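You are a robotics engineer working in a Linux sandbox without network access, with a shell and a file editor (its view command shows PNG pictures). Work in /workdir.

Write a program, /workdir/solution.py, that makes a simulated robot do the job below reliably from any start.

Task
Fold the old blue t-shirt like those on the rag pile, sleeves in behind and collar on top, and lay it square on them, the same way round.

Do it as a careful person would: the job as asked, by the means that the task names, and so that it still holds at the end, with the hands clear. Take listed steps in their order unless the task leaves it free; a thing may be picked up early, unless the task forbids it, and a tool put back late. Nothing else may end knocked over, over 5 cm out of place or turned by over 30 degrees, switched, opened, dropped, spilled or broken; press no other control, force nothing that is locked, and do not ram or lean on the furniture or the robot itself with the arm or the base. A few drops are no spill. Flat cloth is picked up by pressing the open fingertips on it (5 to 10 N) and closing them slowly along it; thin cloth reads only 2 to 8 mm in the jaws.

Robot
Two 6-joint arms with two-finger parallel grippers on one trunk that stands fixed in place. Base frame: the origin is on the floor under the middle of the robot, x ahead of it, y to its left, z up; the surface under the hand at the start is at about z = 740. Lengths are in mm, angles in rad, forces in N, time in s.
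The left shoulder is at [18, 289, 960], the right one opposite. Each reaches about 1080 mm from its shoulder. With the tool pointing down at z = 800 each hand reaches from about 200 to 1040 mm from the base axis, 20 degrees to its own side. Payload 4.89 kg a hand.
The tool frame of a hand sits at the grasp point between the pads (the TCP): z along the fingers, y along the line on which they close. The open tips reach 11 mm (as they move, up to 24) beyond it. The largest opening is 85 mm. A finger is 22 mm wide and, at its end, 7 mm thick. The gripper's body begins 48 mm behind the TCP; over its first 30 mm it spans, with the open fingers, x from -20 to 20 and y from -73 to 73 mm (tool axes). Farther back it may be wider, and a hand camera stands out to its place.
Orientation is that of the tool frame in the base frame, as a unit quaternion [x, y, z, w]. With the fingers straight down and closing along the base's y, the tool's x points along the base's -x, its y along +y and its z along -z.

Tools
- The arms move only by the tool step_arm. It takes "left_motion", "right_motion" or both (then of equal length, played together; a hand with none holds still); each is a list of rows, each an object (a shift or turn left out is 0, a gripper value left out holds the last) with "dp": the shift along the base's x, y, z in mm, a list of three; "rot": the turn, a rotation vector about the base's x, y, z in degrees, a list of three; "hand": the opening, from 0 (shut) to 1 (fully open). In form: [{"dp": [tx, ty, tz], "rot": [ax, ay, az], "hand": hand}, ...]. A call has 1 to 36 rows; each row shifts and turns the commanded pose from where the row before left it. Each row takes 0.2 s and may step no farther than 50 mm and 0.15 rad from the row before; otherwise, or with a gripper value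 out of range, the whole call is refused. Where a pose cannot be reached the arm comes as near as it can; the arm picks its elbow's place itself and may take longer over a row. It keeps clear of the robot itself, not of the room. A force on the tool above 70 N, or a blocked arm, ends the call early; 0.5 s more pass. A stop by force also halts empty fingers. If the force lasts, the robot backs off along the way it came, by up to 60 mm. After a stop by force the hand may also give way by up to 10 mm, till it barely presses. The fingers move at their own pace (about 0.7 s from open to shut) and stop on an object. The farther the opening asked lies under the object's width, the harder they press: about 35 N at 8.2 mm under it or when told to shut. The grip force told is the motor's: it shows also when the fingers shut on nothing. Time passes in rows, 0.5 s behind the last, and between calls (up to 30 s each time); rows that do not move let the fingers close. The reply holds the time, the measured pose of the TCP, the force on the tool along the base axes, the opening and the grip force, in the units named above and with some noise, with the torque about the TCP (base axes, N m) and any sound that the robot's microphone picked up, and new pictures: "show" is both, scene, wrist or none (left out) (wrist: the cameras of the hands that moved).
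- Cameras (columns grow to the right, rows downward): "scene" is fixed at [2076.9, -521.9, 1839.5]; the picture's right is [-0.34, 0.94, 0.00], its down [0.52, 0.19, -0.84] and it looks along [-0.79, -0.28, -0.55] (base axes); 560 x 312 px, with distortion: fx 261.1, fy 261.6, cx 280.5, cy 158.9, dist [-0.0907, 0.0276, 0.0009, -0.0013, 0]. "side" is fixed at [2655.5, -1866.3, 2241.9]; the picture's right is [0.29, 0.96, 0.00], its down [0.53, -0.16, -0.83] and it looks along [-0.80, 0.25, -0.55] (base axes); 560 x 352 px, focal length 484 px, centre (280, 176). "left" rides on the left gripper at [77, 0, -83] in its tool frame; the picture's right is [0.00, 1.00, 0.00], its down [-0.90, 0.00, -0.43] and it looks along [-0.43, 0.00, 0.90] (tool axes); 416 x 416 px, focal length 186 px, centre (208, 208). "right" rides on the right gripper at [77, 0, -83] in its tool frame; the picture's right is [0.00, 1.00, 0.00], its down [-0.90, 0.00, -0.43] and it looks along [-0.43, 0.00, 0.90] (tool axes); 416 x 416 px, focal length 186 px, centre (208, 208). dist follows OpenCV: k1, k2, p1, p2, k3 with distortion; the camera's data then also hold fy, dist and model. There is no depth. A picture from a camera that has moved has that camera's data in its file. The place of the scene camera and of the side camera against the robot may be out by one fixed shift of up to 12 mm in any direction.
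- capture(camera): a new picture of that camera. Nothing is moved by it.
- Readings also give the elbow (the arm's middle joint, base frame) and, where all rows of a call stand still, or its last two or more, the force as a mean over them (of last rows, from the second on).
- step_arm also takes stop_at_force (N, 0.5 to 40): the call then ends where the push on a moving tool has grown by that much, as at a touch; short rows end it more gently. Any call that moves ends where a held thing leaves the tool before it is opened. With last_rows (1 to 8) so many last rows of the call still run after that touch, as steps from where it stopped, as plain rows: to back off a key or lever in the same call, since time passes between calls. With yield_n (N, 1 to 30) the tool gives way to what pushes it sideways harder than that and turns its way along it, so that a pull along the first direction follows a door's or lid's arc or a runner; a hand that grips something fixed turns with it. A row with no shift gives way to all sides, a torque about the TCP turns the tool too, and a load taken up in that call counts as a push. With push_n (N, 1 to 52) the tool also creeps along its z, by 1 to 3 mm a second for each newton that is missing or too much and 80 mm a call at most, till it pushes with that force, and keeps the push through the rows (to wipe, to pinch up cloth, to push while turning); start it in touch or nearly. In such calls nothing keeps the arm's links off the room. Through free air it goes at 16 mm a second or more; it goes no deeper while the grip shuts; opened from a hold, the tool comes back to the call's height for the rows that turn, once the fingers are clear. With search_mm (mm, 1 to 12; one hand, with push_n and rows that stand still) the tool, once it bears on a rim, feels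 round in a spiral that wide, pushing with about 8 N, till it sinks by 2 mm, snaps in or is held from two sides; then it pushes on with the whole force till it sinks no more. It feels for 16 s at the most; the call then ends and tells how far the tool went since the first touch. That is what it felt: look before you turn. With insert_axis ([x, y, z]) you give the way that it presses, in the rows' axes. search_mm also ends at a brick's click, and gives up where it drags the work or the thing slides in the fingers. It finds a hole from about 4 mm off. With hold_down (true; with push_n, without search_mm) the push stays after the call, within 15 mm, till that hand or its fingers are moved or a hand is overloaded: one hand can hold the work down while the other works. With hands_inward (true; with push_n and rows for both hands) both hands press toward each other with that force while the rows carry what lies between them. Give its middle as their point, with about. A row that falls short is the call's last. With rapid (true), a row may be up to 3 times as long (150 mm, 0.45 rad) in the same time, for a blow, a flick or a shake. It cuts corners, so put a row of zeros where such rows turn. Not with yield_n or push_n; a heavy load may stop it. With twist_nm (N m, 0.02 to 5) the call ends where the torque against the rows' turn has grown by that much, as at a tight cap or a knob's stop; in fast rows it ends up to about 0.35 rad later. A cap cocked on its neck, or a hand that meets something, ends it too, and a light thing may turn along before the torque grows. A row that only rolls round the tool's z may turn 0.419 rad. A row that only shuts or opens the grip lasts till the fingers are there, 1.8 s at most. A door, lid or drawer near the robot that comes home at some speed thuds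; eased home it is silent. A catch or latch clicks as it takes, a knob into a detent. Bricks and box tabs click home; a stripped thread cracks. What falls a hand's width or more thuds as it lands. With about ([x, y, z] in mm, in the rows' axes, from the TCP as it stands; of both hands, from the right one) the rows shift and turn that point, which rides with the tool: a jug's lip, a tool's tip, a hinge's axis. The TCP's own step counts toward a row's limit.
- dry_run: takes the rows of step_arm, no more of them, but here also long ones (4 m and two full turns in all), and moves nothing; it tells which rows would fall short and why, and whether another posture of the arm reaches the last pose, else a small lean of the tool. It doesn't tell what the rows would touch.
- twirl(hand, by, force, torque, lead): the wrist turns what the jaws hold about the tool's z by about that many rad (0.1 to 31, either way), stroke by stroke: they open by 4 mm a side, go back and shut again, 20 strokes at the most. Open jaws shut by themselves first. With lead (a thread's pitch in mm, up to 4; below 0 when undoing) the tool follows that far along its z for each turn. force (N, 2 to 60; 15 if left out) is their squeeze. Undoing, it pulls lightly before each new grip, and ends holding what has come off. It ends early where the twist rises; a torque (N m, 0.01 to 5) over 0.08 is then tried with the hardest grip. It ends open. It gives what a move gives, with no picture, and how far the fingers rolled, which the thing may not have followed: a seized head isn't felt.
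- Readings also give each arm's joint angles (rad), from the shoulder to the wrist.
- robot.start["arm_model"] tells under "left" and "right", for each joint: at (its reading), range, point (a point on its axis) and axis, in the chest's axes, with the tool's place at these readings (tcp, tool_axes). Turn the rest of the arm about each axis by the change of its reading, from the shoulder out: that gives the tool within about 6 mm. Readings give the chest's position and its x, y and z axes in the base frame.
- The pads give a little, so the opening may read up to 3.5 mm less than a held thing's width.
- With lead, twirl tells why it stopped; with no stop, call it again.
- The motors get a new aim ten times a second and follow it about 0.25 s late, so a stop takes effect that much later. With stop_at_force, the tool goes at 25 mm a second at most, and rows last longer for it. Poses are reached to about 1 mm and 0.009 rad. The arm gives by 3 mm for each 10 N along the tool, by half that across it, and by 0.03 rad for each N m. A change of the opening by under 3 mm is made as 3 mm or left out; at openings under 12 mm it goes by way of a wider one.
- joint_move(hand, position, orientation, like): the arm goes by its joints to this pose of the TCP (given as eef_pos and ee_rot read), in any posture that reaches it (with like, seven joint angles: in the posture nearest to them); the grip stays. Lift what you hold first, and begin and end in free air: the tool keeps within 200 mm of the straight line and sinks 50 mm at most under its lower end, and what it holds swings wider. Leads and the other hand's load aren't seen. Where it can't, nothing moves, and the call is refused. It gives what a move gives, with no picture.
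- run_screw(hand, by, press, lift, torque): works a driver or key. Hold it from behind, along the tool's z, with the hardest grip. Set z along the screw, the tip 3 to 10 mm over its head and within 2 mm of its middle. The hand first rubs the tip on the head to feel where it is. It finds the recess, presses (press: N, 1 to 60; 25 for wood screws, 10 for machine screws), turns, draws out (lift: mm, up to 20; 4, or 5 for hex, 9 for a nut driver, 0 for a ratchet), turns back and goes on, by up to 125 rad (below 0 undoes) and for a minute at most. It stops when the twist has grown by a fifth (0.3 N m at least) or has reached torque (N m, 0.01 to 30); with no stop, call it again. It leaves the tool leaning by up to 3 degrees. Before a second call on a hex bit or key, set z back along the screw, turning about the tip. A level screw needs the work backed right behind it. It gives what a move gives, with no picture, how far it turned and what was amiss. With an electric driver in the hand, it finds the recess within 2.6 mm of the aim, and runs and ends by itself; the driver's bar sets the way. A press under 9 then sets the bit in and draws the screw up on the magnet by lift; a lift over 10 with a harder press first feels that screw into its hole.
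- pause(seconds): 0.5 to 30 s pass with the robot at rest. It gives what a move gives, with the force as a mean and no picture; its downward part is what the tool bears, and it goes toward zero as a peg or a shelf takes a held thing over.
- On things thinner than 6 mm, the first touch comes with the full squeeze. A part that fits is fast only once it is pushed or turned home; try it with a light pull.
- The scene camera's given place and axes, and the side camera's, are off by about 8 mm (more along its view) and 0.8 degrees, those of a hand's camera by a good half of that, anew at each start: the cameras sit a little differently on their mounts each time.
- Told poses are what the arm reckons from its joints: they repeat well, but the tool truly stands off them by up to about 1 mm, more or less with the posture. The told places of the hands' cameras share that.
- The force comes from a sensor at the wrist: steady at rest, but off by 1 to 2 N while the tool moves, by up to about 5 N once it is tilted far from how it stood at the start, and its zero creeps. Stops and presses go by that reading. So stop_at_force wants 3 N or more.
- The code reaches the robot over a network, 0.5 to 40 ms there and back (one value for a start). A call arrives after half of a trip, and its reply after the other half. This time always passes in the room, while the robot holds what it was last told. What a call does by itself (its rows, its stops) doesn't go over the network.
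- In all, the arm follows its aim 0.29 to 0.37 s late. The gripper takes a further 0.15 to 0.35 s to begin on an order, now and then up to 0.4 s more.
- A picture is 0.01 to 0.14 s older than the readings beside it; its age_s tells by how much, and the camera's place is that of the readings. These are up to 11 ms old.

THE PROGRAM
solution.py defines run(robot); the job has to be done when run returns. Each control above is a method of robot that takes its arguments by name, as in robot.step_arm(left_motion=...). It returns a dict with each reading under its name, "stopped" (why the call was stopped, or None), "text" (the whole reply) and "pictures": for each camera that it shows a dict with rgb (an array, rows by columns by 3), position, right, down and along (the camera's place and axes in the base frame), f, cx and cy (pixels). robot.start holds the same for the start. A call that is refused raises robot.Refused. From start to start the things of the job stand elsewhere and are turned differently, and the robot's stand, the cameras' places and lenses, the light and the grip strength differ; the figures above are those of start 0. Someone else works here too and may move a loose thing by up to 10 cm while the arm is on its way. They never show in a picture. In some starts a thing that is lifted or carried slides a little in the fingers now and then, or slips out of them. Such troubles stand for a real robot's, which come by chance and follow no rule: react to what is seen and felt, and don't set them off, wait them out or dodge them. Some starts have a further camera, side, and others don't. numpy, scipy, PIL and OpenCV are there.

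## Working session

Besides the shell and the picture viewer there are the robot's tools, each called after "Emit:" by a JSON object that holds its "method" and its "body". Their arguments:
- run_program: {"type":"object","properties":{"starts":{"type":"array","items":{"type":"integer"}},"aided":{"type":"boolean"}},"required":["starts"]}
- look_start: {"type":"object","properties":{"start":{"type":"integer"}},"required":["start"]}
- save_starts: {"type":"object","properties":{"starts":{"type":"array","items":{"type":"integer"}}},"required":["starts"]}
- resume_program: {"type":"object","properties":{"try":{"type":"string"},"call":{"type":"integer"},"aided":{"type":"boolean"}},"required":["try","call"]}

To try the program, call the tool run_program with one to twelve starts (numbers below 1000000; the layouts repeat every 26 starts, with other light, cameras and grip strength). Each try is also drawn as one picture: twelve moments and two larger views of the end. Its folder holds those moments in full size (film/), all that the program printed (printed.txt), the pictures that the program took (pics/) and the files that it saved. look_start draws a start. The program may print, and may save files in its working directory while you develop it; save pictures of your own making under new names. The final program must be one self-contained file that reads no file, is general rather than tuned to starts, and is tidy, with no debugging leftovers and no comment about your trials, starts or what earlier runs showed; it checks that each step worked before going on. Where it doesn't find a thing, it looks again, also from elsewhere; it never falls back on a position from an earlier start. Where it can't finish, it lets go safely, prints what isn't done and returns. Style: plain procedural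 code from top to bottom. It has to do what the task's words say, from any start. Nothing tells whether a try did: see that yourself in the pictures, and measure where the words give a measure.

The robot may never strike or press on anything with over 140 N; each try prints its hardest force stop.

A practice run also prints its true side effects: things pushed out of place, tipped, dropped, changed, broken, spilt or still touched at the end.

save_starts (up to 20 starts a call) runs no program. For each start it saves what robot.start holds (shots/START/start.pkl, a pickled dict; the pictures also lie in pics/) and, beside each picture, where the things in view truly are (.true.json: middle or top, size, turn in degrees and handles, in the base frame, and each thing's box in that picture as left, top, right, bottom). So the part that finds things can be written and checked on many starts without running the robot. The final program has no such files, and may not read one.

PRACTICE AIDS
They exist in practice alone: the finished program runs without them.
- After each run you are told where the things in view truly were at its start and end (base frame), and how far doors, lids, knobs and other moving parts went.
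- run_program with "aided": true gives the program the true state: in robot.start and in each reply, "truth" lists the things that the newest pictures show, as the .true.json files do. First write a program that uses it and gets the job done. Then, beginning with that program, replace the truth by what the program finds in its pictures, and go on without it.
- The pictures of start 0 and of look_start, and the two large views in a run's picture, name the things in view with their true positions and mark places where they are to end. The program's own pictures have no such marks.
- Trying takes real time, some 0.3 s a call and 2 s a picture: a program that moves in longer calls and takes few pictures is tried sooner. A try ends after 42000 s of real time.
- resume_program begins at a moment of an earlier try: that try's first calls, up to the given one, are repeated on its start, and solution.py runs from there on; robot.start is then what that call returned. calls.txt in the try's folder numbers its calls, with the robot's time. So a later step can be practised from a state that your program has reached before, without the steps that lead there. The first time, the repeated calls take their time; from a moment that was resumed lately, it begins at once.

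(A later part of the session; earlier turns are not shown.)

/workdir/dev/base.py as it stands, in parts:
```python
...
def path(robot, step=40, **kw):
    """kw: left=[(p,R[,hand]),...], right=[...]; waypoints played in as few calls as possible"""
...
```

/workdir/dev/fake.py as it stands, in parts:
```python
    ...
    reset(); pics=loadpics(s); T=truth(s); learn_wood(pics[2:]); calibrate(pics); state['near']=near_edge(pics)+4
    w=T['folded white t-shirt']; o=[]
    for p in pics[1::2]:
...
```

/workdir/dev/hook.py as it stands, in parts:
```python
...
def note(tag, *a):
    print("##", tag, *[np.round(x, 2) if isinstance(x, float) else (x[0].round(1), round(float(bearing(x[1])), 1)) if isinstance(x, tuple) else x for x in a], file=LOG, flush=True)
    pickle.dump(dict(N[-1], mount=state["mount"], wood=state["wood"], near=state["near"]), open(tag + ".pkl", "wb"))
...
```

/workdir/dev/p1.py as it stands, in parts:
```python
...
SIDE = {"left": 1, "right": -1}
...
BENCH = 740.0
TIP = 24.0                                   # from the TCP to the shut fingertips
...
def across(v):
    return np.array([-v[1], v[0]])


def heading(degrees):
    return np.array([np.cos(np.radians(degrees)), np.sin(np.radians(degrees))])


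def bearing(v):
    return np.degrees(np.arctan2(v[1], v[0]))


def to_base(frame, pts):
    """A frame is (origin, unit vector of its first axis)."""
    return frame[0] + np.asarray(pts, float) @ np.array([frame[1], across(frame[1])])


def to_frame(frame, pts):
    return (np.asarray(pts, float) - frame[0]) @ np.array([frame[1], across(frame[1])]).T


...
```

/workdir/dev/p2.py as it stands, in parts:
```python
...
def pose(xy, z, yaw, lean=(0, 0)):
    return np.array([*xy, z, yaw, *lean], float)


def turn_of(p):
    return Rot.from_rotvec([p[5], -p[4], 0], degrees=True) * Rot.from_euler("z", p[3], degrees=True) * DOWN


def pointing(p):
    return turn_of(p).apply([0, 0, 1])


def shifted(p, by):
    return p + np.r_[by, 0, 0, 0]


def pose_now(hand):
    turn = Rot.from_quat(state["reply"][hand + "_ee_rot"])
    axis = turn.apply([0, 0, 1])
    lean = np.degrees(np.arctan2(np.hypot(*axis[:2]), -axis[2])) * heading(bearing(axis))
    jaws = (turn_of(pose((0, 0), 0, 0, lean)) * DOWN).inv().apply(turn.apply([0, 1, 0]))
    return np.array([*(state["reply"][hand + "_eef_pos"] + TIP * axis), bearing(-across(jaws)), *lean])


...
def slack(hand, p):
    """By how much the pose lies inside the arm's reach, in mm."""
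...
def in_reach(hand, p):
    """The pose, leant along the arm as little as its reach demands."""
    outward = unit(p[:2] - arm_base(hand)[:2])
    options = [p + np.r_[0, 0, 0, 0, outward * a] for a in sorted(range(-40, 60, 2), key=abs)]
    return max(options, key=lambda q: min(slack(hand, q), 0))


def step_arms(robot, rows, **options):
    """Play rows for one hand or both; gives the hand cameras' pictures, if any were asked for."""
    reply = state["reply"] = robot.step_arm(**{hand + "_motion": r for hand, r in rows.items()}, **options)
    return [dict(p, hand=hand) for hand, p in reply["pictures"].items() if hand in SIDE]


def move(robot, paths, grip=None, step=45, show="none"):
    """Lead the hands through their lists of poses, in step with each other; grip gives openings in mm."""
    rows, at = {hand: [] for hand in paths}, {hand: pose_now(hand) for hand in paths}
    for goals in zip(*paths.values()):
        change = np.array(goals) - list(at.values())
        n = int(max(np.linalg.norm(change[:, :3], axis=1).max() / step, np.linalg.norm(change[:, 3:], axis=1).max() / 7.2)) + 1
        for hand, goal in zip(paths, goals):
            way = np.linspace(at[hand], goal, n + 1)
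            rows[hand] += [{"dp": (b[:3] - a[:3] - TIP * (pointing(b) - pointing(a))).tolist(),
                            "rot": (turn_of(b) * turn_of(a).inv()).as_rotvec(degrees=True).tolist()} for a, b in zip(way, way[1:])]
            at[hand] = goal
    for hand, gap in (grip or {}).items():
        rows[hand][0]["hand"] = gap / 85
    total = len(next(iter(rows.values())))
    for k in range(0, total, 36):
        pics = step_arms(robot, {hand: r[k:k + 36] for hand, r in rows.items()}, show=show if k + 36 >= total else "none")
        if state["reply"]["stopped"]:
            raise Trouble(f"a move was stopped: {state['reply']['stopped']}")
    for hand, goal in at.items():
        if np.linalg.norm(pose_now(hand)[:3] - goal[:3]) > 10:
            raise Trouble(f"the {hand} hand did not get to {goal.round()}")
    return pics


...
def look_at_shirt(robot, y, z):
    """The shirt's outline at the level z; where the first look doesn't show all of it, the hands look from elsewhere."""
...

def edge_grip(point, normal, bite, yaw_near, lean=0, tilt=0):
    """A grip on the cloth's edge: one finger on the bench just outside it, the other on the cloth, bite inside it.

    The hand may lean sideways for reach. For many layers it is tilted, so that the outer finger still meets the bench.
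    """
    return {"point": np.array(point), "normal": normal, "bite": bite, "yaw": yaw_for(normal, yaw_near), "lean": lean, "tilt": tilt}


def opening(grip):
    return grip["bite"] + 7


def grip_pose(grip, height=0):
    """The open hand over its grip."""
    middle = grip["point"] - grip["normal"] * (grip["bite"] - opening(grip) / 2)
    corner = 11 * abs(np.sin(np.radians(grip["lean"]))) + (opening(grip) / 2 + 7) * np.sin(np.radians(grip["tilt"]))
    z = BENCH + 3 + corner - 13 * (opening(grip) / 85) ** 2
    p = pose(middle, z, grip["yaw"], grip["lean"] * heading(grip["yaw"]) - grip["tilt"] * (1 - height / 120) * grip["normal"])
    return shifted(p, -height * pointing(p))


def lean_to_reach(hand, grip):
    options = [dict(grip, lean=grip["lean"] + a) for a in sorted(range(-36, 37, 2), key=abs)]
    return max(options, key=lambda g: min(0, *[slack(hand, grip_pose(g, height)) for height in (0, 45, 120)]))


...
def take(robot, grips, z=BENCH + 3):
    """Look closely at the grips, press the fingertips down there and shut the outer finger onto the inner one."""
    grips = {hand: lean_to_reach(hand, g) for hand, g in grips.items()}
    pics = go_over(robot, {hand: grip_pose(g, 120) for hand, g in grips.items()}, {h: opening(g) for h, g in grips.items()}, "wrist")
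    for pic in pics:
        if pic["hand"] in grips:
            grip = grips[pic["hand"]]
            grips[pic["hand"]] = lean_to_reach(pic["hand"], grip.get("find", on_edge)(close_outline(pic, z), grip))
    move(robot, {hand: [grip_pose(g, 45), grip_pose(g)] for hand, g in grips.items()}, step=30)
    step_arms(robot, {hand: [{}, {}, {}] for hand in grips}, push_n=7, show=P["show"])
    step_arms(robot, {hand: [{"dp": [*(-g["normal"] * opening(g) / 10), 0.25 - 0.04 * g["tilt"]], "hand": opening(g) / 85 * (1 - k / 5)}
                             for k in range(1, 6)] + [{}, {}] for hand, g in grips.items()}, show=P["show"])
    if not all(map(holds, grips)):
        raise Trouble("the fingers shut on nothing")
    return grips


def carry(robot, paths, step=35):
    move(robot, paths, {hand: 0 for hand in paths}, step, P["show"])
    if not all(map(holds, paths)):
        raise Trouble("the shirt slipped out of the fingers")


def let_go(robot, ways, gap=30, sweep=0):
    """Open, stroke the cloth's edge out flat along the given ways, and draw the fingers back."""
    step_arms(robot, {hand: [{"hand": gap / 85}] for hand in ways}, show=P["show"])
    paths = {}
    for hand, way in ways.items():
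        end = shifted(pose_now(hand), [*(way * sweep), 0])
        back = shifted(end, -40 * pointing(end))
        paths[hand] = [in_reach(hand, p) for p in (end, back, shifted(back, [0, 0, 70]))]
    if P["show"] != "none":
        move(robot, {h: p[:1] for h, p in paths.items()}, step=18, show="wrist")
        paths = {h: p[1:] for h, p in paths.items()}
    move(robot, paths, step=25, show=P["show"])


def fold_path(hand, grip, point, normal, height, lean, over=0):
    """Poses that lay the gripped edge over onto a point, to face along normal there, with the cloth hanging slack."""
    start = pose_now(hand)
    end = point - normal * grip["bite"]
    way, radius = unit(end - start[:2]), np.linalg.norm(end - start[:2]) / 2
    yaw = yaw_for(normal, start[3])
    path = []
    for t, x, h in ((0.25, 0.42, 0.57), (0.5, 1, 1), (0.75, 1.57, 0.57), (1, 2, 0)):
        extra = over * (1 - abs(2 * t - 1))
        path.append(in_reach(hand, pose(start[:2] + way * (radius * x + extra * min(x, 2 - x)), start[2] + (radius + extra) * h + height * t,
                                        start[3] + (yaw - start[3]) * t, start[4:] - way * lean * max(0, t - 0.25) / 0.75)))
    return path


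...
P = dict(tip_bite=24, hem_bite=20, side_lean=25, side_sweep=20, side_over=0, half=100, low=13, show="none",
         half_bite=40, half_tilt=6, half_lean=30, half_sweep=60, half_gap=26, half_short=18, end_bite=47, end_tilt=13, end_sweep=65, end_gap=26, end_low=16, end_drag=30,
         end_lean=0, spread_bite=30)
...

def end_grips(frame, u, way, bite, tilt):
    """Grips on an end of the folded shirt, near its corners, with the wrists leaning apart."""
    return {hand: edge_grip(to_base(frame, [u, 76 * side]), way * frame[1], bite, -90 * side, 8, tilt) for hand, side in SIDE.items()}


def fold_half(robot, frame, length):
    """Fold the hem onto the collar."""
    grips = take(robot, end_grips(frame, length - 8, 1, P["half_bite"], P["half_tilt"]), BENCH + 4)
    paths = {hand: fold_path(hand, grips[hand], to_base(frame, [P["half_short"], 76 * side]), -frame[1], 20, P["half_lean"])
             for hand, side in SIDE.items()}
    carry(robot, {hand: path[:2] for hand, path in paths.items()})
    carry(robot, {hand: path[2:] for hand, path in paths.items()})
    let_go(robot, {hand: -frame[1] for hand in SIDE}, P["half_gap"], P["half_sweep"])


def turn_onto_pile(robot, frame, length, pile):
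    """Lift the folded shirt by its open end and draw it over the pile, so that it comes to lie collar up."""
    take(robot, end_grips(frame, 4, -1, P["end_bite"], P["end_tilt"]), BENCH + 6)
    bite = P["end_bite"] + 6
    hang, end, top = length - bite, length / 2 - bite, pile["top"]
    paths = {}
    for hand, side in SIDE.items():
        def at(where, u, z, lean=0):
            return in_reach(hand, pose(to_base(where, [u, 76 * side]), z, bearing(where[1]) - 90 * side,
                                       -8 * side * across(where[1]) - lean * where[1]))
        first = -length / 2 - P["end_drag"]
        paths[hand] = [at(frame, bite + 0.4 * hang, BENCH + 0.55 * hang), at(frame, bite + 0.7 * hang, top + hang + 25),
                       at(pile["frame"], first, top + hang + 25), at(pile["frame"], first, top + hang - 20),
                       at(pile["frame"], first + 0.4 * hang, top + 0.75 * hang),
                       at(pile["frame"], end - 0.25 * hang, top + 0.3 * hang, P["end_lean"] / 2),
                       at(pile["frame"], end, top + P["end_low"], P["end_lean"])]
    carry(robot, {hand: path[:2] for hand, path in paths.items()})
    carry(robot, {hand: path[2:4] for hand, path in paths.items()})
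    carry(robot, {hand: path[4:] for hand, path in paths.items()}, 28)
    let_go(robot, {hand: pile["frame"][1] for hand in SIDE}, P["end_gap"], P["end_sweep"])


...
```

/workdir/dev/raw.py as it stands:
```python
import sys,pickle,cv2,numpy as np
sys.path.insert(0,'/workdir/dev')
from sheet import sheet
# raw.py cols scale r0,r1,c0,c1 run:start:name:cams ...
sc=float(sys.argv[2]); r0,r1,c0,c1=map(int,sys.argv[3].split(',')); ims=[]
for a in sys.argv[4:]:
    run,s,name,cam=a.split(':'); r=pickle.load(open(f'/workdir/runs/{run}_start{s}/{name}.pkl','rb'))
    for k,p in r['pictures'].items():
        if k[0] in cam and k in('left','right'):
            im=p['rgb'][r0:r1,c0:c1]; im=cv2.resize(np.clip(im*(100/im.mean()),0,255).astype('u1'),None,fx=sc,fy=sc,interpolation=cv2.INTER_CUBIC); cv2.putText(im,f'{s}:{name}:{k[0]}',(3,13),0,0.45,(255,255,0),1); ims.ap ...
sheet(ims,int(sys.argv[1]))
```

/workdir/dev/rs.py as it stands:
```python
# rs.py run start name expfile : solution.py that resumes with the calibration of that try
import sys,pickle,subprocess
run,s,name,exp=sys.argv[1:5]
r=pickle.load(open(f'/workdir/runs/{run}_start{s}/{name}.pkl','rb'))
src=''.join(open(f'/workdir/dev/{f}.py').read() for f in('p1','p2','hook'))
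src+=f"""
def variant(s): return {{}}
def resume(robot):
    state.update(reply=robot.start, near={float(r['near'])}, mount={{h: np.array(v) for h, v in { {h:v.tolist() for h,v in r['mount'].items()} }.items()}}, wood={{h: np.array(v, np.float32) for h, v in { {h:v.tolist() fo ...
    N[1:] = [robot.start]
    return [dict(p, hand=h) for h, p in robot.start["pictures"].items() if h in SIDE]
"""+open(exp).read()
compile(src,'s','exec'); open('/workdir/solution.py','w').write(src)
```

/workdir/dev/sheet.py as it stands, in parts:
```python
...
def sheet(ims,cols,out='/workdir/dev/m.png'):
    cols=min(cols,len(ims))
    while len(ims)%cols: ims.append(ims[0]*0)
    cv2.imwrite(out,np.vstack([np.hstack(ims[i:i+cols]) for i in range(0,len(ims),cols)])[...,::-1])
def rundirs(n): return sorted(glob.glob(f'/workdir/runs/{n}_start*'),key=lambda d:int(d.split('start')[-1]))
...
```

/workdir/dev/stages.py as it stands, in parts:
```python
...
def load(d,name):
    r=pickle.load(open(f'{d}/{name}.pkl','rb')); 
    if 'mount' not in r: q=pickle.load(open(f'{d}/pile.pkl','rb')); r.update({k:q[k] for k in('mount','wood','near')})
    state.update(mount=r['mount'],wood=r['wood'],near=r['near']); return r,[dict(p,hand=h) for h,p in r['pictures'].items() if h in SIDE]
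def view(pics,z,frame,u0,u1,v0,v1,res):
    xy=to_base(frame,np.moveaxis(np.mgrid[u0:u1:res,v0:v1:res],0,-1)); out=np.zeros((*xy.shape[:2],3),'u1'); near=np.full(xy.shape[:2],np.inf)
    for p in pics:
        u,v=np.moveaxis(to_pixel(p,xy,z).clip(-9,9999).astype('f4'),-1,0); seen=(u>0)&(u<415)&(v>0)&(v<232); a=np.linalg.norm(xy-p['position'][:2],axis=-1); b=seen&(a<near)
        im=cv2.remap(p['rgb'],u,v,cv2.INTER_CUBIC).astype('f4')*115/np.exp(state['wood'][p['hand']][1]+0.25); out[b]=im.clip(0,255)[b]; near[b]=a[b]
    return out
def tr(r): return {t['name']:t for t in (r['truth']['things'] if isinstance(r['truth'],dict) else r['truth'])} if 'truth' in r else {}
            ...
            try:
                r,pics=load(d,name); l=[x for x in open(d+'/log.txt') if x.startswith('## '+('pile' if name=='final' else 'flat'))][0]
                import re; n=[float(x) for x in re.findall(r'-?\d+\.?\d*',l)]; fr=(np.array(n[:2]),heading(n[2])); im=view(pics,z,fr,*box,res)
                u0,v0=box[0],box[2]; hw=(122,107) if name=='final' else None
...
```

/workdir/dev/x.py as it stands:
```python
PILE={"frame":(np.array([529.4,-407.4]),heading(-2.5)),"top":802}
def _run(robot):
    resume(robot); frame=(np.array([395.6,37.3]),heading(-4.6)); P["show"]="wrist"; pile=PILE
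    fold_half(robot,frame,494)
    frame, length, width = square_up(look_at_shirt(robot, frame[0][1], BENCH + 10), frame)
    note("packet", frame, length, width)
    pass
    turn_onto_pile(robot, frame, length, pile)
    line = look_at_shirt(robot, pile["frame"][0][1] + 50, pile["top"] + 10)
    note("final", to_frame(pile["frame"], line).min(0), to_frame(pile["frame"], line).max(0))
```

View /workdir/dev/m1.png

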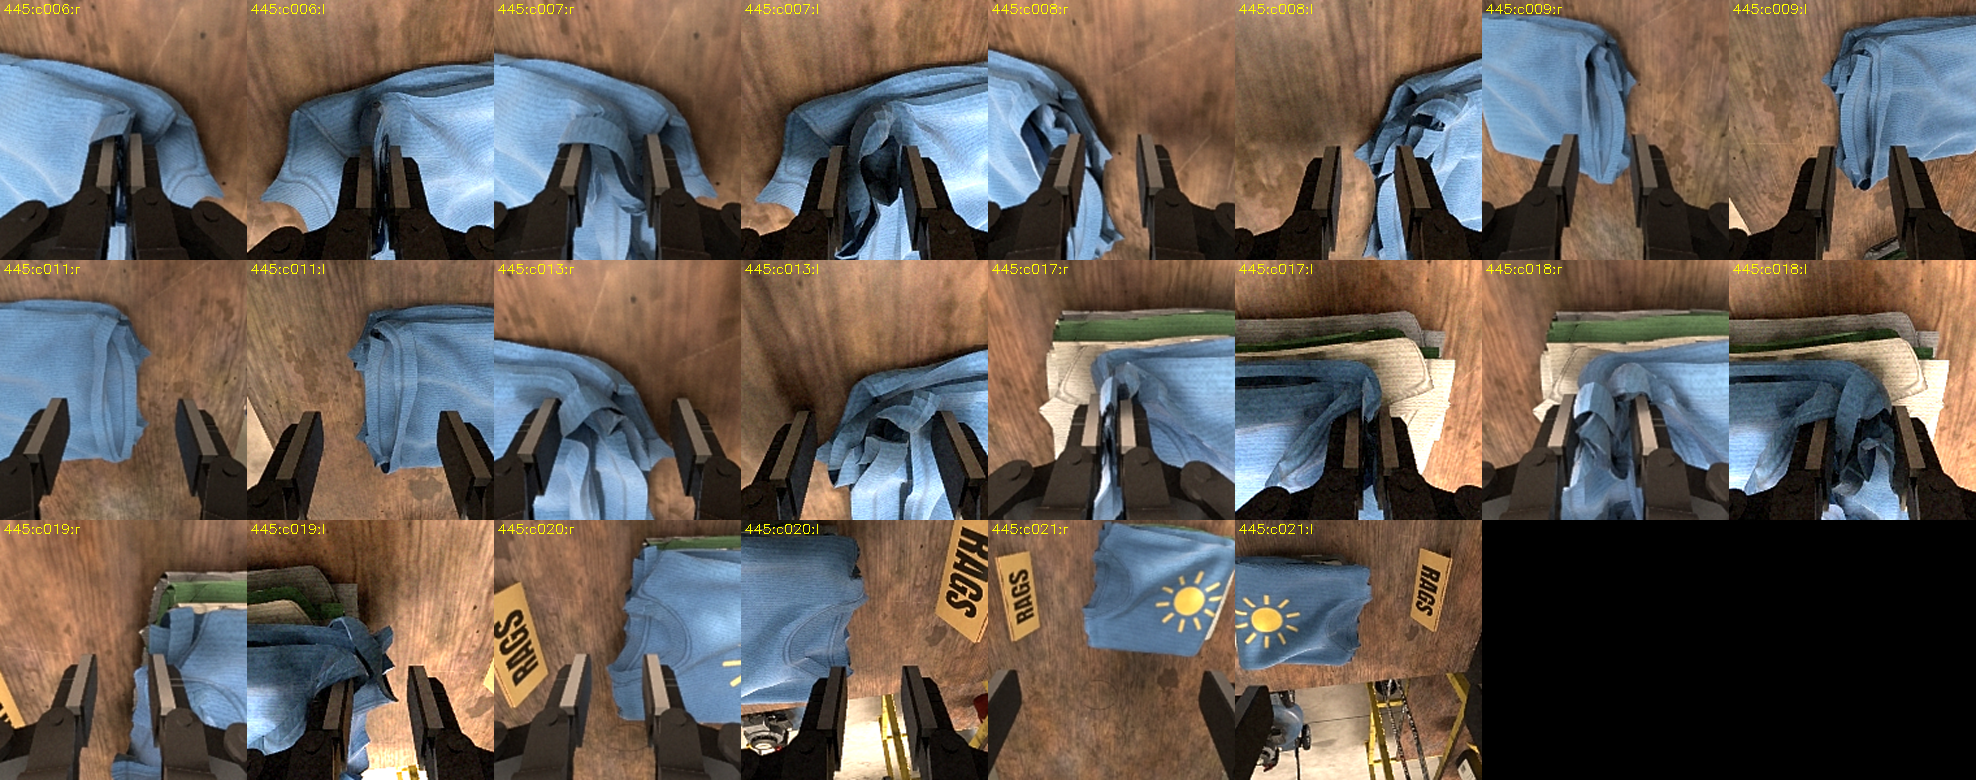

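View /workdir/dev/m.png

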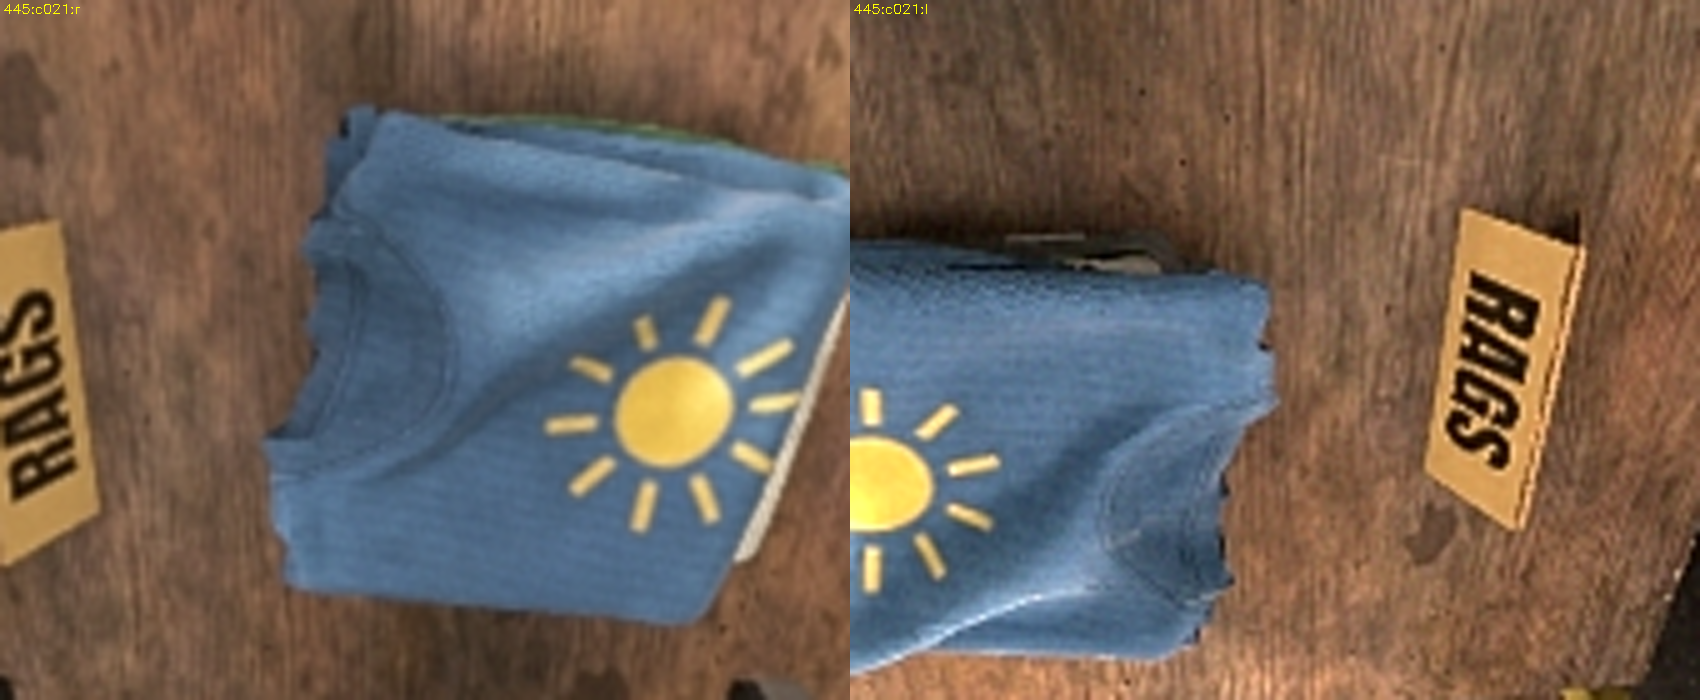

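```bash
cd /workdir; cat > dev/t7.py <<'EOF'
exec(open('/workdir/dev/p1.py').read()+open('/workdir/dev/p2.py').read())
import json,glob
for s in range(26):
    th={}
    for f in glob.glob(f'/workdir/shots/{s}/pics/*.true.json'):
        for t in json.load(open(f))['things']: th[t['name']]=t
    tops=[t for n,t in th.items() if n.startswith('folded')]; w=max(tops,key=lambda t:t['centre'][2])
    fr=(np.array(w['centre'][:2]),heading(w['yaw']+90)); sg=th.get('cardboard sign')
    out=[]
    for u,z in((-152,1020),(75,820),(125,825)):
        p=in_reach('left',pose(to_base(fr,[u,76]),z,0,-8*across(fr[1])))
        # least sideways-only lean
        sl=[a for a in range(8,70) if slack('left',pose(to_base(fr,[u,76]),z,0,-a*across(fr[1])))>0]
        out.append((to_frame((0,fr[1]),p[4:]).round().astype(int).tolist(),int(slack('left',p)),sl[0] if sl else None))
    print(s,w['name'][7:12],fr[0],round(bearing(fr[1])),out,'sign',to_frame(fr,sg['centre'][:2]).round() if sg else None)
EOF
python3 dev/t7.py; python3 - <<'EOF'
import pickle
r=pickle.load(open('/workdir/runs/015_start445/c021.pkl','rb')); print(r['truth'][0])
EOF
```

```text
0 white [ 599. -401.] 2 [([0, -8], 42, 8), ([4, -13], 4, 15), ([9, -19], 6, 25)] sign [216. -42.]
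1 white [ 614. -366.] -18 [([0, -8], 75, 8), ([10, -14], 0, 35), ([21, -20], 4, None)] sign None
2 white [ 455. -304.] 7 [([0, -8], 168, 8), ([0, -8], 154, 8), ([0, -8], 126, 8)] sign [311. -19.]
3 white [ 530. -405.] -4 [([0, -8], 75, 8), ([0, -8], 3, 8), ([5, -14], 6, 18)] sign None
4 white [ 534. -420.] 1 [([0, -8], 54, 8), ([0, -8], 0, 8), ([5, -14], 6, 17)] sign [281. -20.]
5 white [ 538. -470.] 26 [([-1, -18], 4, 18), ([0, -8], 5, 8), ([0, -10], 6, 9)] sign [265. -90.]
6 white [ 649. -359.] -6 [([0, -8], 58, 8), ([8, -15], 0, 24), ([16, -21], 2, 45)] sign [224. -53.]
7 white [ 636. -308.] 10 [([0, -8], 87, 8), ([0, -8], 36, 8), ([0, -8], 5, 8)] sign [ 312. -133.]
8 white [ 628. -234.] -27 [([0, -8], 152, 8), ([0, -8], 5, 8), ([10, -11], 3, None)] sign [234.  62.]
9 white [ 689. -432.] 25 [([1, -22], 0, 22), ([4, -21], 2, 22), ([6, -25], 2, 27)] sign [204. -99.]
10 white [ 504. -361.] 15 [([0, -8], 88, 8), ([0, -8], 95, 8), ([0, -8], 74, 8)] sign [ 282. -152.]
11 white [ 651. -440.] 19 [([1, -18], 6, 17), ([4, -19], 2, 21), ([7, -25], 6, 26)] sign [252. -82.]
12 white [ 600. -328.] 0 [([0, -8], 102, 8), ([0, -8], 25, 8), ([3, -11], 8, 12)] sign [266.  -7.]
13 white [ 508. -431.] 18 [([0, -8], 19, 8), ([0, -8], 41, 8), ([0, -8], 25, 8)] sign [307. -51.]
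14 white [ 459. -425.] 9 [([0, -8], 59, 8), ([0, -8], 56, 8), ([0, -8], 34, 8)] sign [359. -16.]
15 white [ 603. -465.] -5 [([1, -10], 6, 9), ([15, -24], 2, 40), ([24, -32], 3, None)] sign [258.  53.]
16 white [ 495. -410.] -12 [([0, -8], 92, 8), ([0, -8], 2, 8), ([6, -13], 0, 21)] sign [319.  42.]
17 white [ 616. -338.] -20 [([0, -8], 94, 8), ([9, -13], 6, 30), ([18, -17], 2, None)] sign [233.  88.]
18 white [ 684. -291.] 16 [([0, -8], 66, 8), ([0, -8], 26, 8), ([1, -10], 6, 9)] sign None
19 white [ 584. -423.] -14 [([0, -8], 45, 8), ([13, -18], 3, 36), ([21, -23], 0, None)] sign [313. 117.]
20 white [ 620. -331.] -5 [([0, -8], 94, 8), ([1, -9], 6, 9), ([8, -14], 4, 23)] sign None
21 white [ 576. -355.] 24 [([0, -8], 47, 8), ([0, -8], 72, 8), ([0, -8], 56, 8)] sign [ 187. -171.]
22 white [ 560. -294.] -8 [([0, -8], 153, 8), ([0, -8], 58, 8), ([0, -8], 18, 8)] sign [259.  -5.]
23 white [ 644. -357.] 2 [([0, -8], 56, 8), ([4, -13], 6, 15), ([10, -18], 6, 27)] sign [221. -36.]
24 white [ 490. -416.] -8 [([0, -8], 85, 8), ([0, -8], 9, 8), ([4, -12], 1, 17)] sign [324.  26.]
25 white [ 554. -395.] -5 [([0, -8], 74, 8), ([1, -9], 3, 10), ([7, -15], 4, 22)] sign [310.  37.]
{'name': 'blue t-shirt', 'centre': [546.0, -402.0, 814.0], 'corners': [[424.0, -487.0, 826.0], [636.0, -521.0, 813.0], [669.0, -308.0, 822.0], [460.0, -287.0, 806.0]], 'top_z': 844.0, 'own_corners': [[674.0, -363.0, 806.0], [640.0, -472.0, 819.0], [565.0, -361.0, 810.0], [591.0, -437.0, 816.0]], 'lies_open': 0.28, 'neck': [649.0, -422.0, 805.0]}
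```

```bash
cd /workdir; python3 - <<'EOF'
s=open('dev/p2.py').read()
s=s.replace('''def pose_now(hand):''','''def resting_on(p, level, gap):
    """The pose, raised or lowered till the lowest corner of its fingertips is at that level."""
    sideways, closing = np.abs(turn_of(p).as_matrix()[2, :2])
    return shifted(p, [0, 0, level - p[2] + 11 * sideways + (gap / 2 + 7) * closing - 13 * (gap / 85) ** 2])


def pose_now(hand):''')
s=s.replace('''    corner = 11 * abs(np.sin(np.radians(grip["lean"]))) + (opening(grip) / 2 + 7) * np.sin(np.radians(grip["tilt"]))
    z = BENCH + 3 + corner - 13 * (opening(grip) / 85) ** 2
    p = pose(middle, z, grip["yaw"], grip["lean"] * heading(grip["yaw"]) - grip["tilt"] * (1 - height / 120) * grip["normal"])
    return shifted(p, -height * pointing(p))''','''    p = pose(middle, 0, grip["yaw"], grip["lean"] * heading(grip["yaw"]) - grip["tilt"] * (1 - height / 120) * grip["normal"])
    return shifted(resting_on(p, BENCH + 3, opening(grip)), -height * pointing(p))''')
a=s.index('def let_go('); b=s.index('def fold_path(')
s=s[:a]+'''def let_go(robot, ways, gap=30, sweep=0, level=None):
    """Open, stroke the cloth's edge out flat along the given ways, and draw the fingers back."""
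    step_arms(robot, {hand: [{"hand": gap / 85}] for hand in ways}, show=P["show"])
    paths = {}
    for hand, way in ways.items():
        stroke = [in_reach(hand, shifted(pose_now(hand), [*(way * sweep * t), 0])) for t in (0.3, 1)]
        if level is not None:
            stroke = [resting_on(p, level, gap) for p in stroke]
        back = shifted(stroke[-1], -40 * pointing(stroke[-1]))
        paths[hand] = stroke + [in_reach(hand, p) for p in (back, shifted(back, [0, 0, 70]))]
    if P["show"] != "none":
        move(robot, {h: p[:2] for h, p in paths.items()}, step=20, show="wrist")
        paths = {h: p[2:] for h, p in paths.items()}
    move(robot, paths, step=20 if P["show"] == "none" else 30, show=P["show"])


'''+s[b:]
open('dev/p2.py','w').write(s)
EOF
cat > dev/x1.py <<'EOF'
PILE={"frame":(np.array([529.4,-407.4]),heading(-2.5)),"top":802}
def xlay(robot, low=16, level=22, sweep=60, gap=26, short=0, lean=0):
    resume(robot); P["show"]="wrist"; pile=PILE; length=242.5
    bite = P["end_bite"] + 6
    hang, end, top = length - bite, length / 2 - bite - short, pile["top"]
    paths = {}
    for hand, side in SIDE.items():
        def at(where, u, z, lean=0):
            return in_reach(hand, pose(to_base(where, [u, 76 * side]), z, bearing(where[1]) - 90 * side,
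                                       -8 * side * across(where[1]) - lean * where[1]))
        first = -length / 2 - P["end_drag"]
        paths[hand] = [at(pile["frame"], first + 0.4 * hang, top + 0.75 * hang),
                       at(pile["frame"], end - 0.25 * hang, top + 0.3 * hang, lean / 2),
                       resting_on(at(pile["frame"], end, top, lean), top + low, 6)]
    carry(robot, paths, 28)
    let_go(robot, {hand: pile["frame"][1] for hand in SIDE}, gap, sweep, top + level)
    line = look_at_shirt(robot, pile["frame"][0][1] + 50, pile["top"] + 10)
    note("final", to_frame(pile["frame"], line).min(0), to_frame(pile["frame"], line).max(0), N[-1]["truth"][0])
EOF
cat > dev/fin.py <<'EOF'
import sys,re; sys.path.insert(0,'/workdir/dev')
from stages import *
from sheet import sheet
# fin.py res cols run:start ... : both hand views of the end, in the pile's true frame
res=float(sys.argv[1]); ims=[]
for a in sys.argv[3:]:
    ds=rundirs(a) if ':' not in a else ['/workdir/runs/%s_start%s'%tuple(a.split(':'))]
    for d in ds:
        try: r,pics=load(d,'final')
        except FileNotFoundError: continue
        t=tr(r); w=t.get('folded white t-shirt')
        if w: fr=(np.array(w['centre'][:2]),heading(w['yaw']+90))
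        else:
            l=[x for x in open(d+'/log.txt') if x.startswith('## pile')][0]; n=[float(x) for x in re.findall(r'-?\d+\.?\d*',l)]; fr=(np.array(n[:2]),heading(n[2]))
        im=view(pics,818,fr,-165,165,-150,150,res)
        cv2.rectangle(im,(int((150-107.5)/res),int((165-122)/res)),(int((150+107.5)/res),int((165+122)/res)),(255,80,80),1)
        cv2.putText(im,d.split('/')[-1]+f" top{t.get('blue t-shirt',{}).get('top_z','')}",(3,13),0,0.45,(255,255,0),1); ims.append(im)
sheet(ims,int(sys.argv[2]))
EOF
cp dev/x1.py dev/x.py; echo 'def _run(robot): xlay(robot,16,22,60,26)' >> dev/x.py; python3 dev/rs.py 010 445 strip dev/x.py
```

```text
(no output)
```

Emit:
{"method": "resume_program", "body": {"try": "015_start445", "call": 60, "aided": true}}

```text
start 445: the program ran to its end; ended at 143 s after 5 calls; force stops 0; side effects: none; picture: runs/016_start445/film.png
truly, at the start (base frame, mm): blue t-shirt middle [493.0, -52.0, 753.0], its own corners (two of the hem, then the upper outer ends) [[459.0, 84.0, 742.0], [445.0, -88.0, 741.0], [597.0, -201.0, 741.0], [554.0, 169.0, 742.0]], the middle of its top edge [645.0, -21.0, 758.0], 44% lying open; folded white t-shirt middle [530.0, -405.0, 792.0], turned -94.0 degrees; folded green t-shirt middle [532.0, -414.0, 771.0], turned -93.0 degrees; folded grey t-shirt middle [538.0, -410.0, 750.0], turned -95.0 degrees; cardboard sign middle [815.0, -385.0, 772.0], turned -90.0 degrees
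truly, at the end (base frame, mm): blue t-shirt middle [536.0, -406.0, 815.0], its own corners (two of the hem, then the upper outer ends) [[660.0, -358.0, 814.0], [632.0, -467.0, 820.0], [549.0, -364.0, 810.0], [578.0, -442.0, 819.0]], the middle of its top edge [646.0, -421.0, 806.0], 28% lying open; folded white t-shirt middle [530.0, -405.0, 792.0], turned -94.0 degrees; folded green t-shirt middle [532.0, -414.0, 771.0], turned -93.0 degrees; folded grey t-shirt middle [538.0, -410.0, 750.0], turned -95.0 degrees; cardboard sign middle [815.0, -385.0, 772.0], turned -90.0 degrees
```

```bash
cd /workdir; R=016; cat runs/${R}_start445/log.txt | cut -c1-500 | tail -n +2; python3 dev/fin.py 0.55 3 014:445 015:445 016:445
```

```text
1 xlay/carry t=136.8 real=475 l[600, -331, 844] F0.4 gap5.3 g26 r[594, -490, 844] F2.1 gap5.9 g32 
2 xlay/let_go t=138.3 real=503 l[600, -331, 843] F0.3 gap26.4 g0 r[594, -489, 842] F1.2 gap26.0 g0 
3 xlay/let_go t=139.9 real=528 l[658, -331, 850] F0.1 gap26.4 g0 r[654, -492, 849] F-0.1 gap26.0 g0 
4 xlay/let_go t=141.6 real=552 l[655, -321, 959] F-0.5 gap26.4 g0 r[654, -498, 957] F0.1 gap26.0 g0 
5 xlay/look_at_shirt t=143.3 real=561 l[617, -243, 1133] F0.2 gap85.2 g0 r[620, -467, 1134] F-0.5 gap84.9 g0 
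## final [-112.1 -111.6] [140.1 114.5] {'name': 'blue t-shirt', 'centre': [536.0, -406.0, 815.0], 'corners': [[426.0, -501.0, 822.0], [632.0, -516.0, 820.0], [657.0, -311.0, 832.0], [440.0, -298.0, 811.0]], 'top_z': 849.0, 'own_corners': [[660.0, -358.0, 814.0], [632.0, -467.0, 820.0], [549.0, -364.0, 810.0], [578.0, -442.0, 819.0]], 'lies_open': 0.28, 'neck': [646.0, -421.0, 806.0]}
```

View /workdir/dev/m.png

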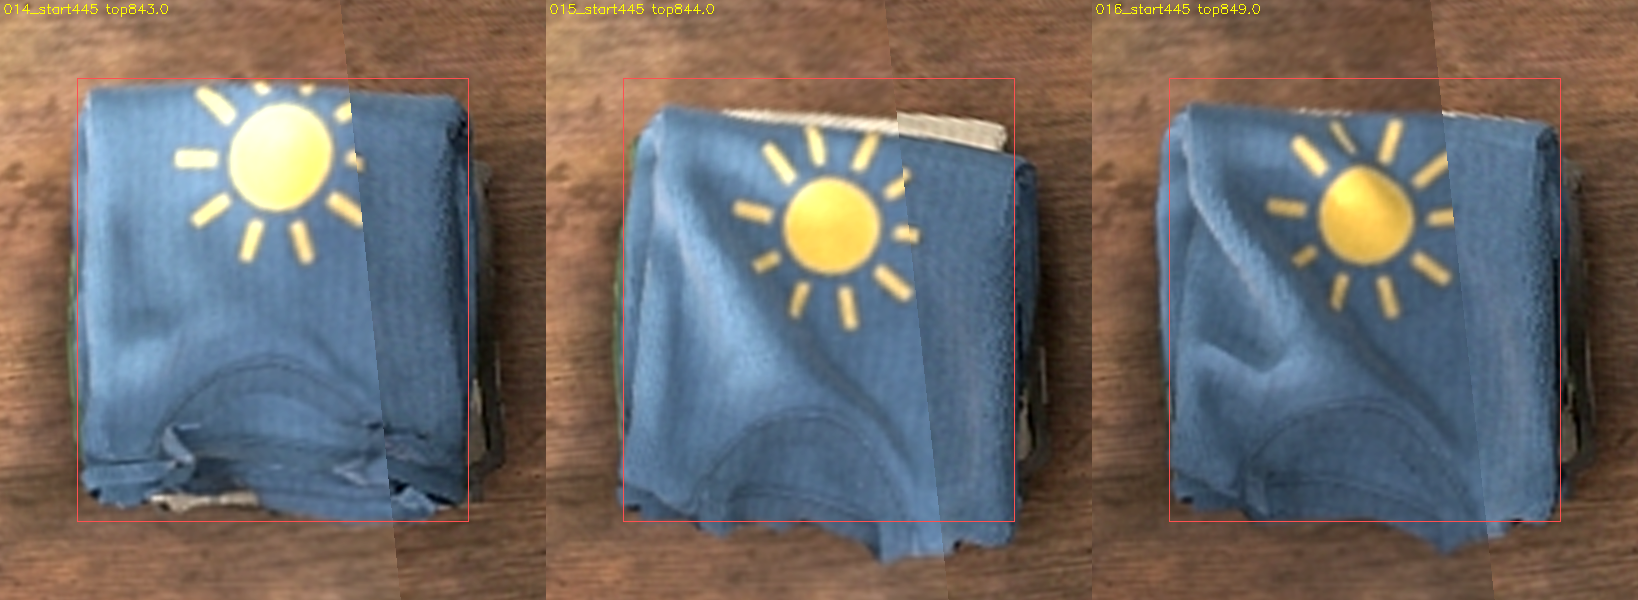

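```bash
cd /workdir; R=015; python3 dev/raw.py 4 1.6 60,340,60,360 $R:445:c013:lr $R:445:c014:lr $R:445:c015:lr $R:445:c016:lr $R:445:c017:lr 014:445:c016:lr
```

```text
(no output)
```

View /workdir/dev/m.png

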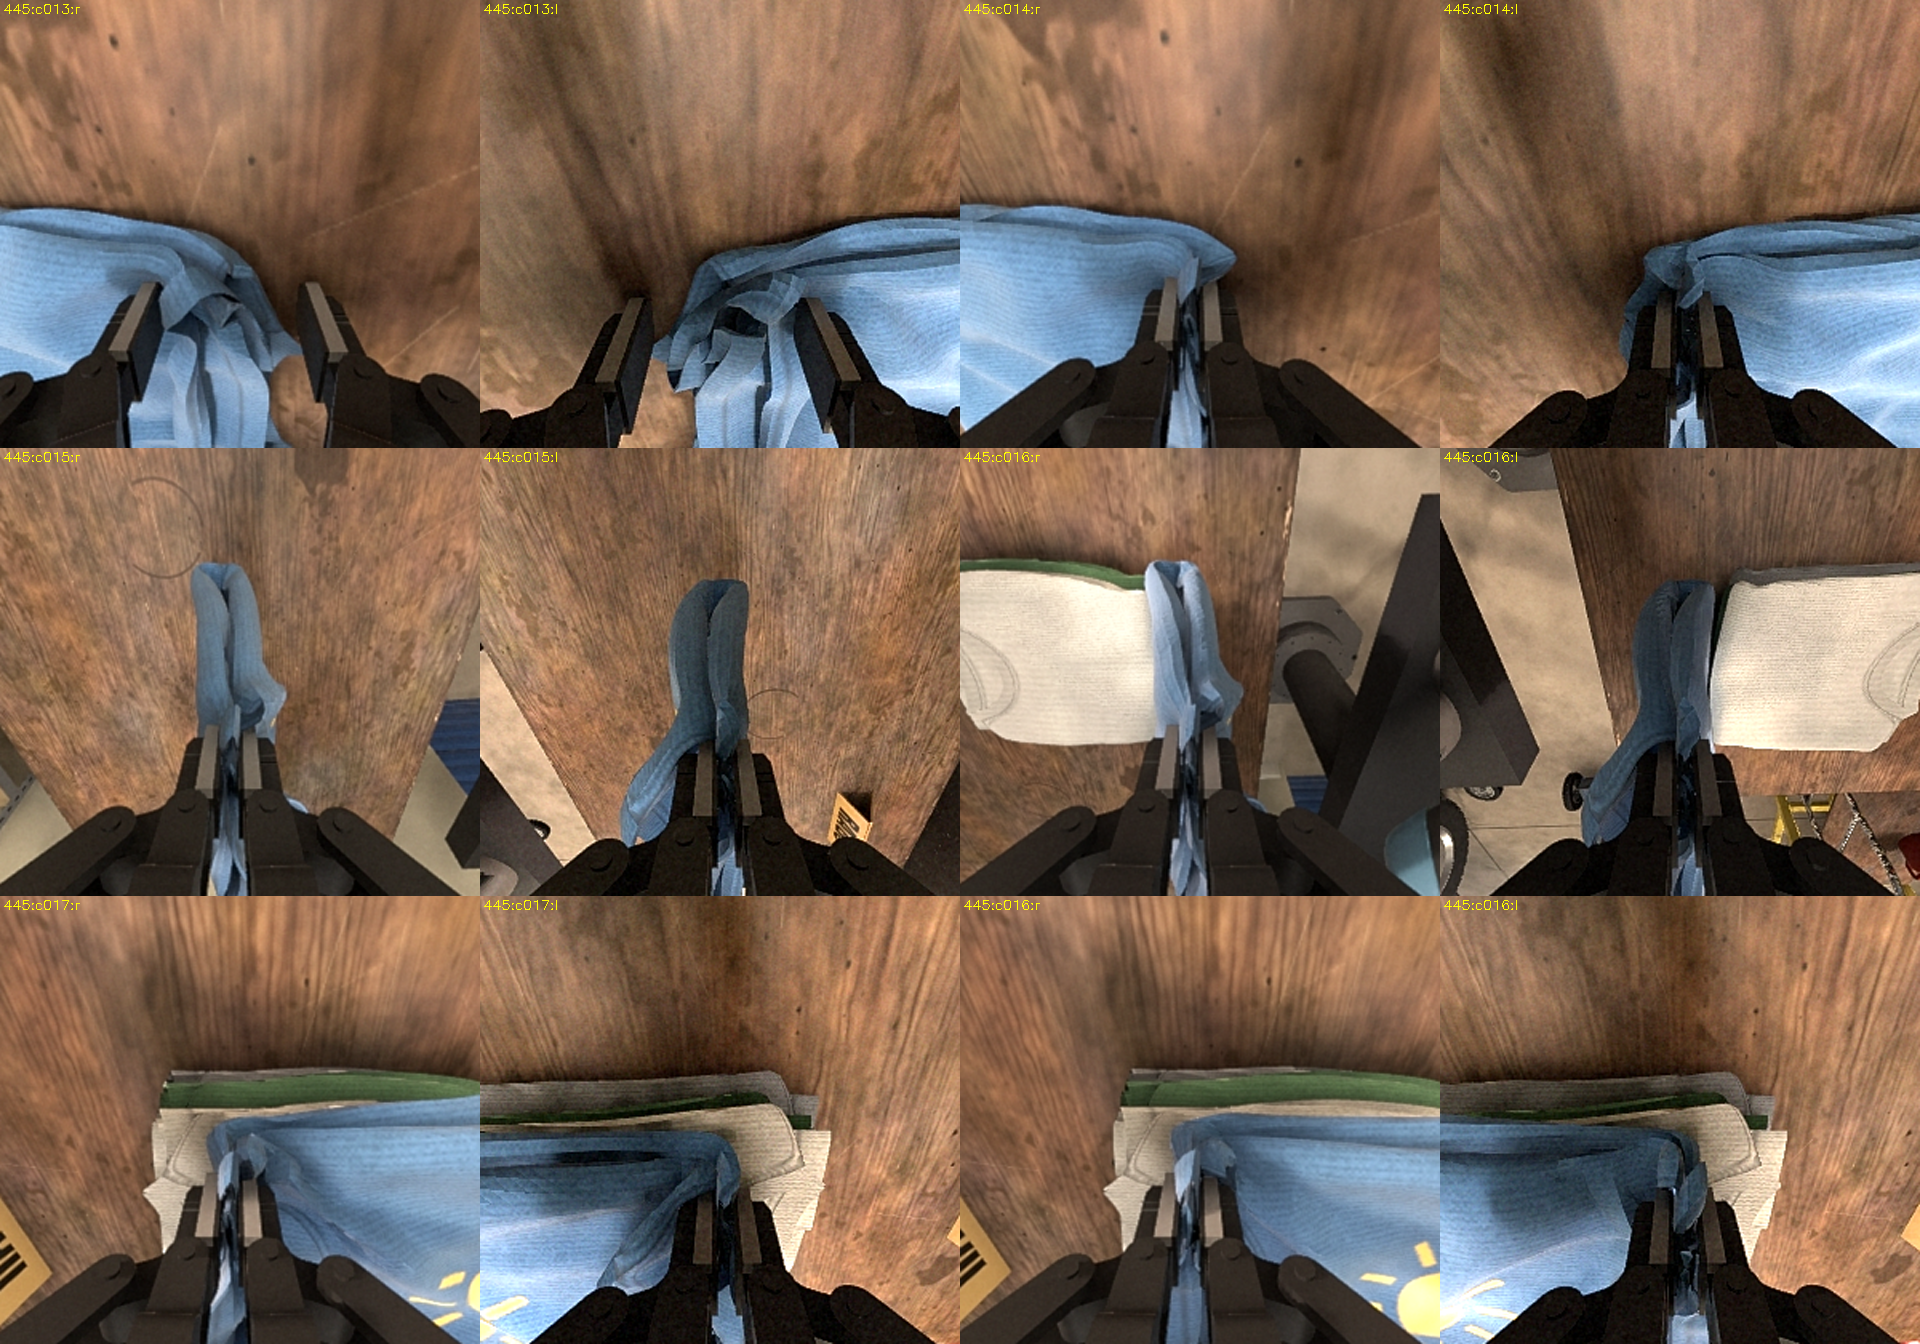

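```bash
cd /workdir; python3 - <<'EOF'
s=open('dev/p2.py').read()
s=s.replace('''def move(robot, paths''','''def rows_along(way):
    return [{"dp": (b[:3] - a[:3] - TIP * (pointing(b) - pointing(a))).tolist(),
             "rot": (turn_of(b) * turn_of(a).inv()).as_rotvec(degrees=True).tolist()} for a, b in zip(way, way[1:])]


def move(robot, paths''')
a=s.index('            way = np.linspace(at[hand]'); b=s.index('            at[hand] = goal')
s=s[:a]+'            rows[hand] += rows_along(np.linspace(at[hand], goal, n + 1))\n'+s[b:]
s=s.replace('lean=0, tilt=0):','lean=0, tilt=(0, 0)):')
a=s.index('def grip_pose('); b=s.index('def lean_to_reach(')
s=s[:a]+'''def grip_pose(grip, height=0, shut=0):
    """The open hand over its grip, or the partly shut hand on it."""
    gap, tilt = opening(grip) * (1 - shut), np.interp(shut, [0, 1], grip["tilt"]) * (1 - height / 120)
    middle = grip["point"] - grip["normal"] * (grip["bite"] - gap / 2)
    p = pose(middle, 0, grip["yaw"], grip["lean"] * heading(grip["yaw"]) - tilt * grip["normal"])
    return shifted(resting_on(p, BENCH + 3, gap), -height * pointing(p))


def shutting(grip):
    """Rows that bring the outer finger along the bench to the inner one; the fingers are told first, as they are late."""
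    rows = [{}] + rows_along([grip_pose(grip, 0, shut) for shut in np.linspace(0, 0.85, 6)]) + [{}]
    return [dict(row, hand=opening(grip) / 85 * max(0, 1 - 0.17 * k)) for k, row in enumerate(rows, 1)]


'''+s[b:]
a=s.index('    step_arms(robot, {hand: [{"dp": [*(-g["normal"]'); b=s.index('    if not all(map(holds, grips))')
s=s[:a]+'    step_arms(robot, {hand: shutting(g) for hand, g in grips.items()}, show=P["show"])\n'+s[b:]
s=s.replace('half_tilt=6','half_tilt=(6, 6), apart=8').replace('end_tilt=13','end_tilt=(13, 26), end_apart=2, end_level=20')
s=s.replace('def end_grips(frame, u, way, bite, tilt):','def end_grips(frame, u, way, bite, tilt, apart):').replace('-90 * side, 8, tilt)','-90 * side, apart, tilt)')
s=s.replace('P["half_tilt"])','P["half_tilt"], P["apart"])').replace('P["end_tilt"])','P["end_tilt"], P["end_apart"])').replace('-8 * side * across(where[1])','-P["end_apart"] * side * across(where[1])')
s=s.replace('''at(pile["frame"], end, top + P["end_low"], P["end_lean"])]''','''resting_on(at(pile["frame"], end, top, P["end_lean"]), top + P["end_low"], 6)]''')
s=s.replace('P["end_gap"], P["end_sweep"])','P["end_gap"], P["end_sweep"], top + P["end_level"])').replace('end_sweep=65','end_sweep=60')
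open('dev/p2.py','w').write(s)
EOF
cat > dev/x.py <<'EOF'
PILE={"frame":(np.array([529.4,-407.4]),heading(-2.5)),"top":802}
def _run(robot):
    resume(robot); frame=(np.array([402.5,37.7]),heading(-5.0)); P["show"]="wrist"; pile=PILE; length=242.5
    turn_onto_pile(robot, frame, length, pile)
    line = look_at_shirt(robot, pile["frame"][0][1] + 50, pile["top"] + 10)
    note("final", to_frame(pile["frame"], line).min(0), to_frame(pile["frame"], line).max(0), N[-1]["truth"][0])
EOF
python3 dev/rs.py 010 445 strip dev/x.py; python3 dev/mock.py 0 | tail -9
```

```text
4 l[430, 118, 858, -94, 0, -2] 200 r[418, -42, 858, 86, 0, 2] 242
5 l[429, 114, 746, -94, 13, -3] 154 r[419, -37, 746, 86, 13, 1] 209
3 l[429, 114, 746, -94, 13, -3] 154 r[419, -37, 746, 86, 13, 1] 209
7 l[452, 113, 748, -94, 24, -4] 135 r[442, -39, 748, 86, 24, 0] 195
10 l[592, 103, 1018, -94, 0, -2] 213 r[581, -49, 1018, 86, 0, 2] 197
17 l[458, -376, 973, -95, 2, -6] 8 r[445, -527, 973, 85, 0, 2] 129
11 l[678, -395, 825, -95, 16, -23] 5 r[665, -547, 818, 85, 0, 2] 288
1 l[678, -395, 825, -95, 16, -23] 5 r[665, -547, 818, 85, 0, 2] 288
11 l[723, -380, 935, -95, 23, -32] 17 r[725, -553, 931, 85, 0, 2] 194
```

Emit:
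{"method": "resume_program", "body": {"try": "015_start445", "call": 54, "aided": true}}

```text
start 445: the program ran to its end; ended at 145 s after 11 calls; force stops 0; side effects: none; picture: runs/017_start445/film.png
truly, at the start (base frame, mm): blue t-shirt middle [493.0, -52.0, 753.0], its own corners (two of the hem, then the upper outer ends) [[459.0, 84.0, 742.0], [445.0, -88.0, 741.0], [597.0, -201.0, 741.0], [554.0, 169.0, 742.0]], the middle of its top edge [645.0, -21.0, 758.0], 44% lying open; folded white t-shirt middle [530.0, -405.0, 792.0], turned -94.0 degrees; folded green t-shirt middle [532.0, -414.0, 771.0], turned -93.0 degrees; folded grey t-shirt middle [538.0, -410.0, 750.0], turned -95.0 degrees; cardboard sign middle [815.0, -385.0, 772.0], turned -90.0 degrees
truly, at the end (base frame, mm): blue t-shirt middle [518.0, -403.0, 814.0], its own corners (two of the hem, then the upper outer ends) [[650.0, -364.0, 820.0], [623.0, -462.0, 823.0], [538.0, -360.0, 810.0], [521.0, -447.0, 819.0]], the middle of its top edge [622.0, -411.0, 814.0], 28% lying open; folded white t-shirt middle [530.0, -405.0, 792.0], turned -94.0 degrees; folded green t-shirt middle [532.0, -414.0, 771.0], turned -93.0 degrees; folded grey t-shirt middle [538.0, -410.0, 750.0], turned -95.0 degrees; cardboard sign middle [815.0, -385.0, 772.0], turned -90.0 degrees
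```

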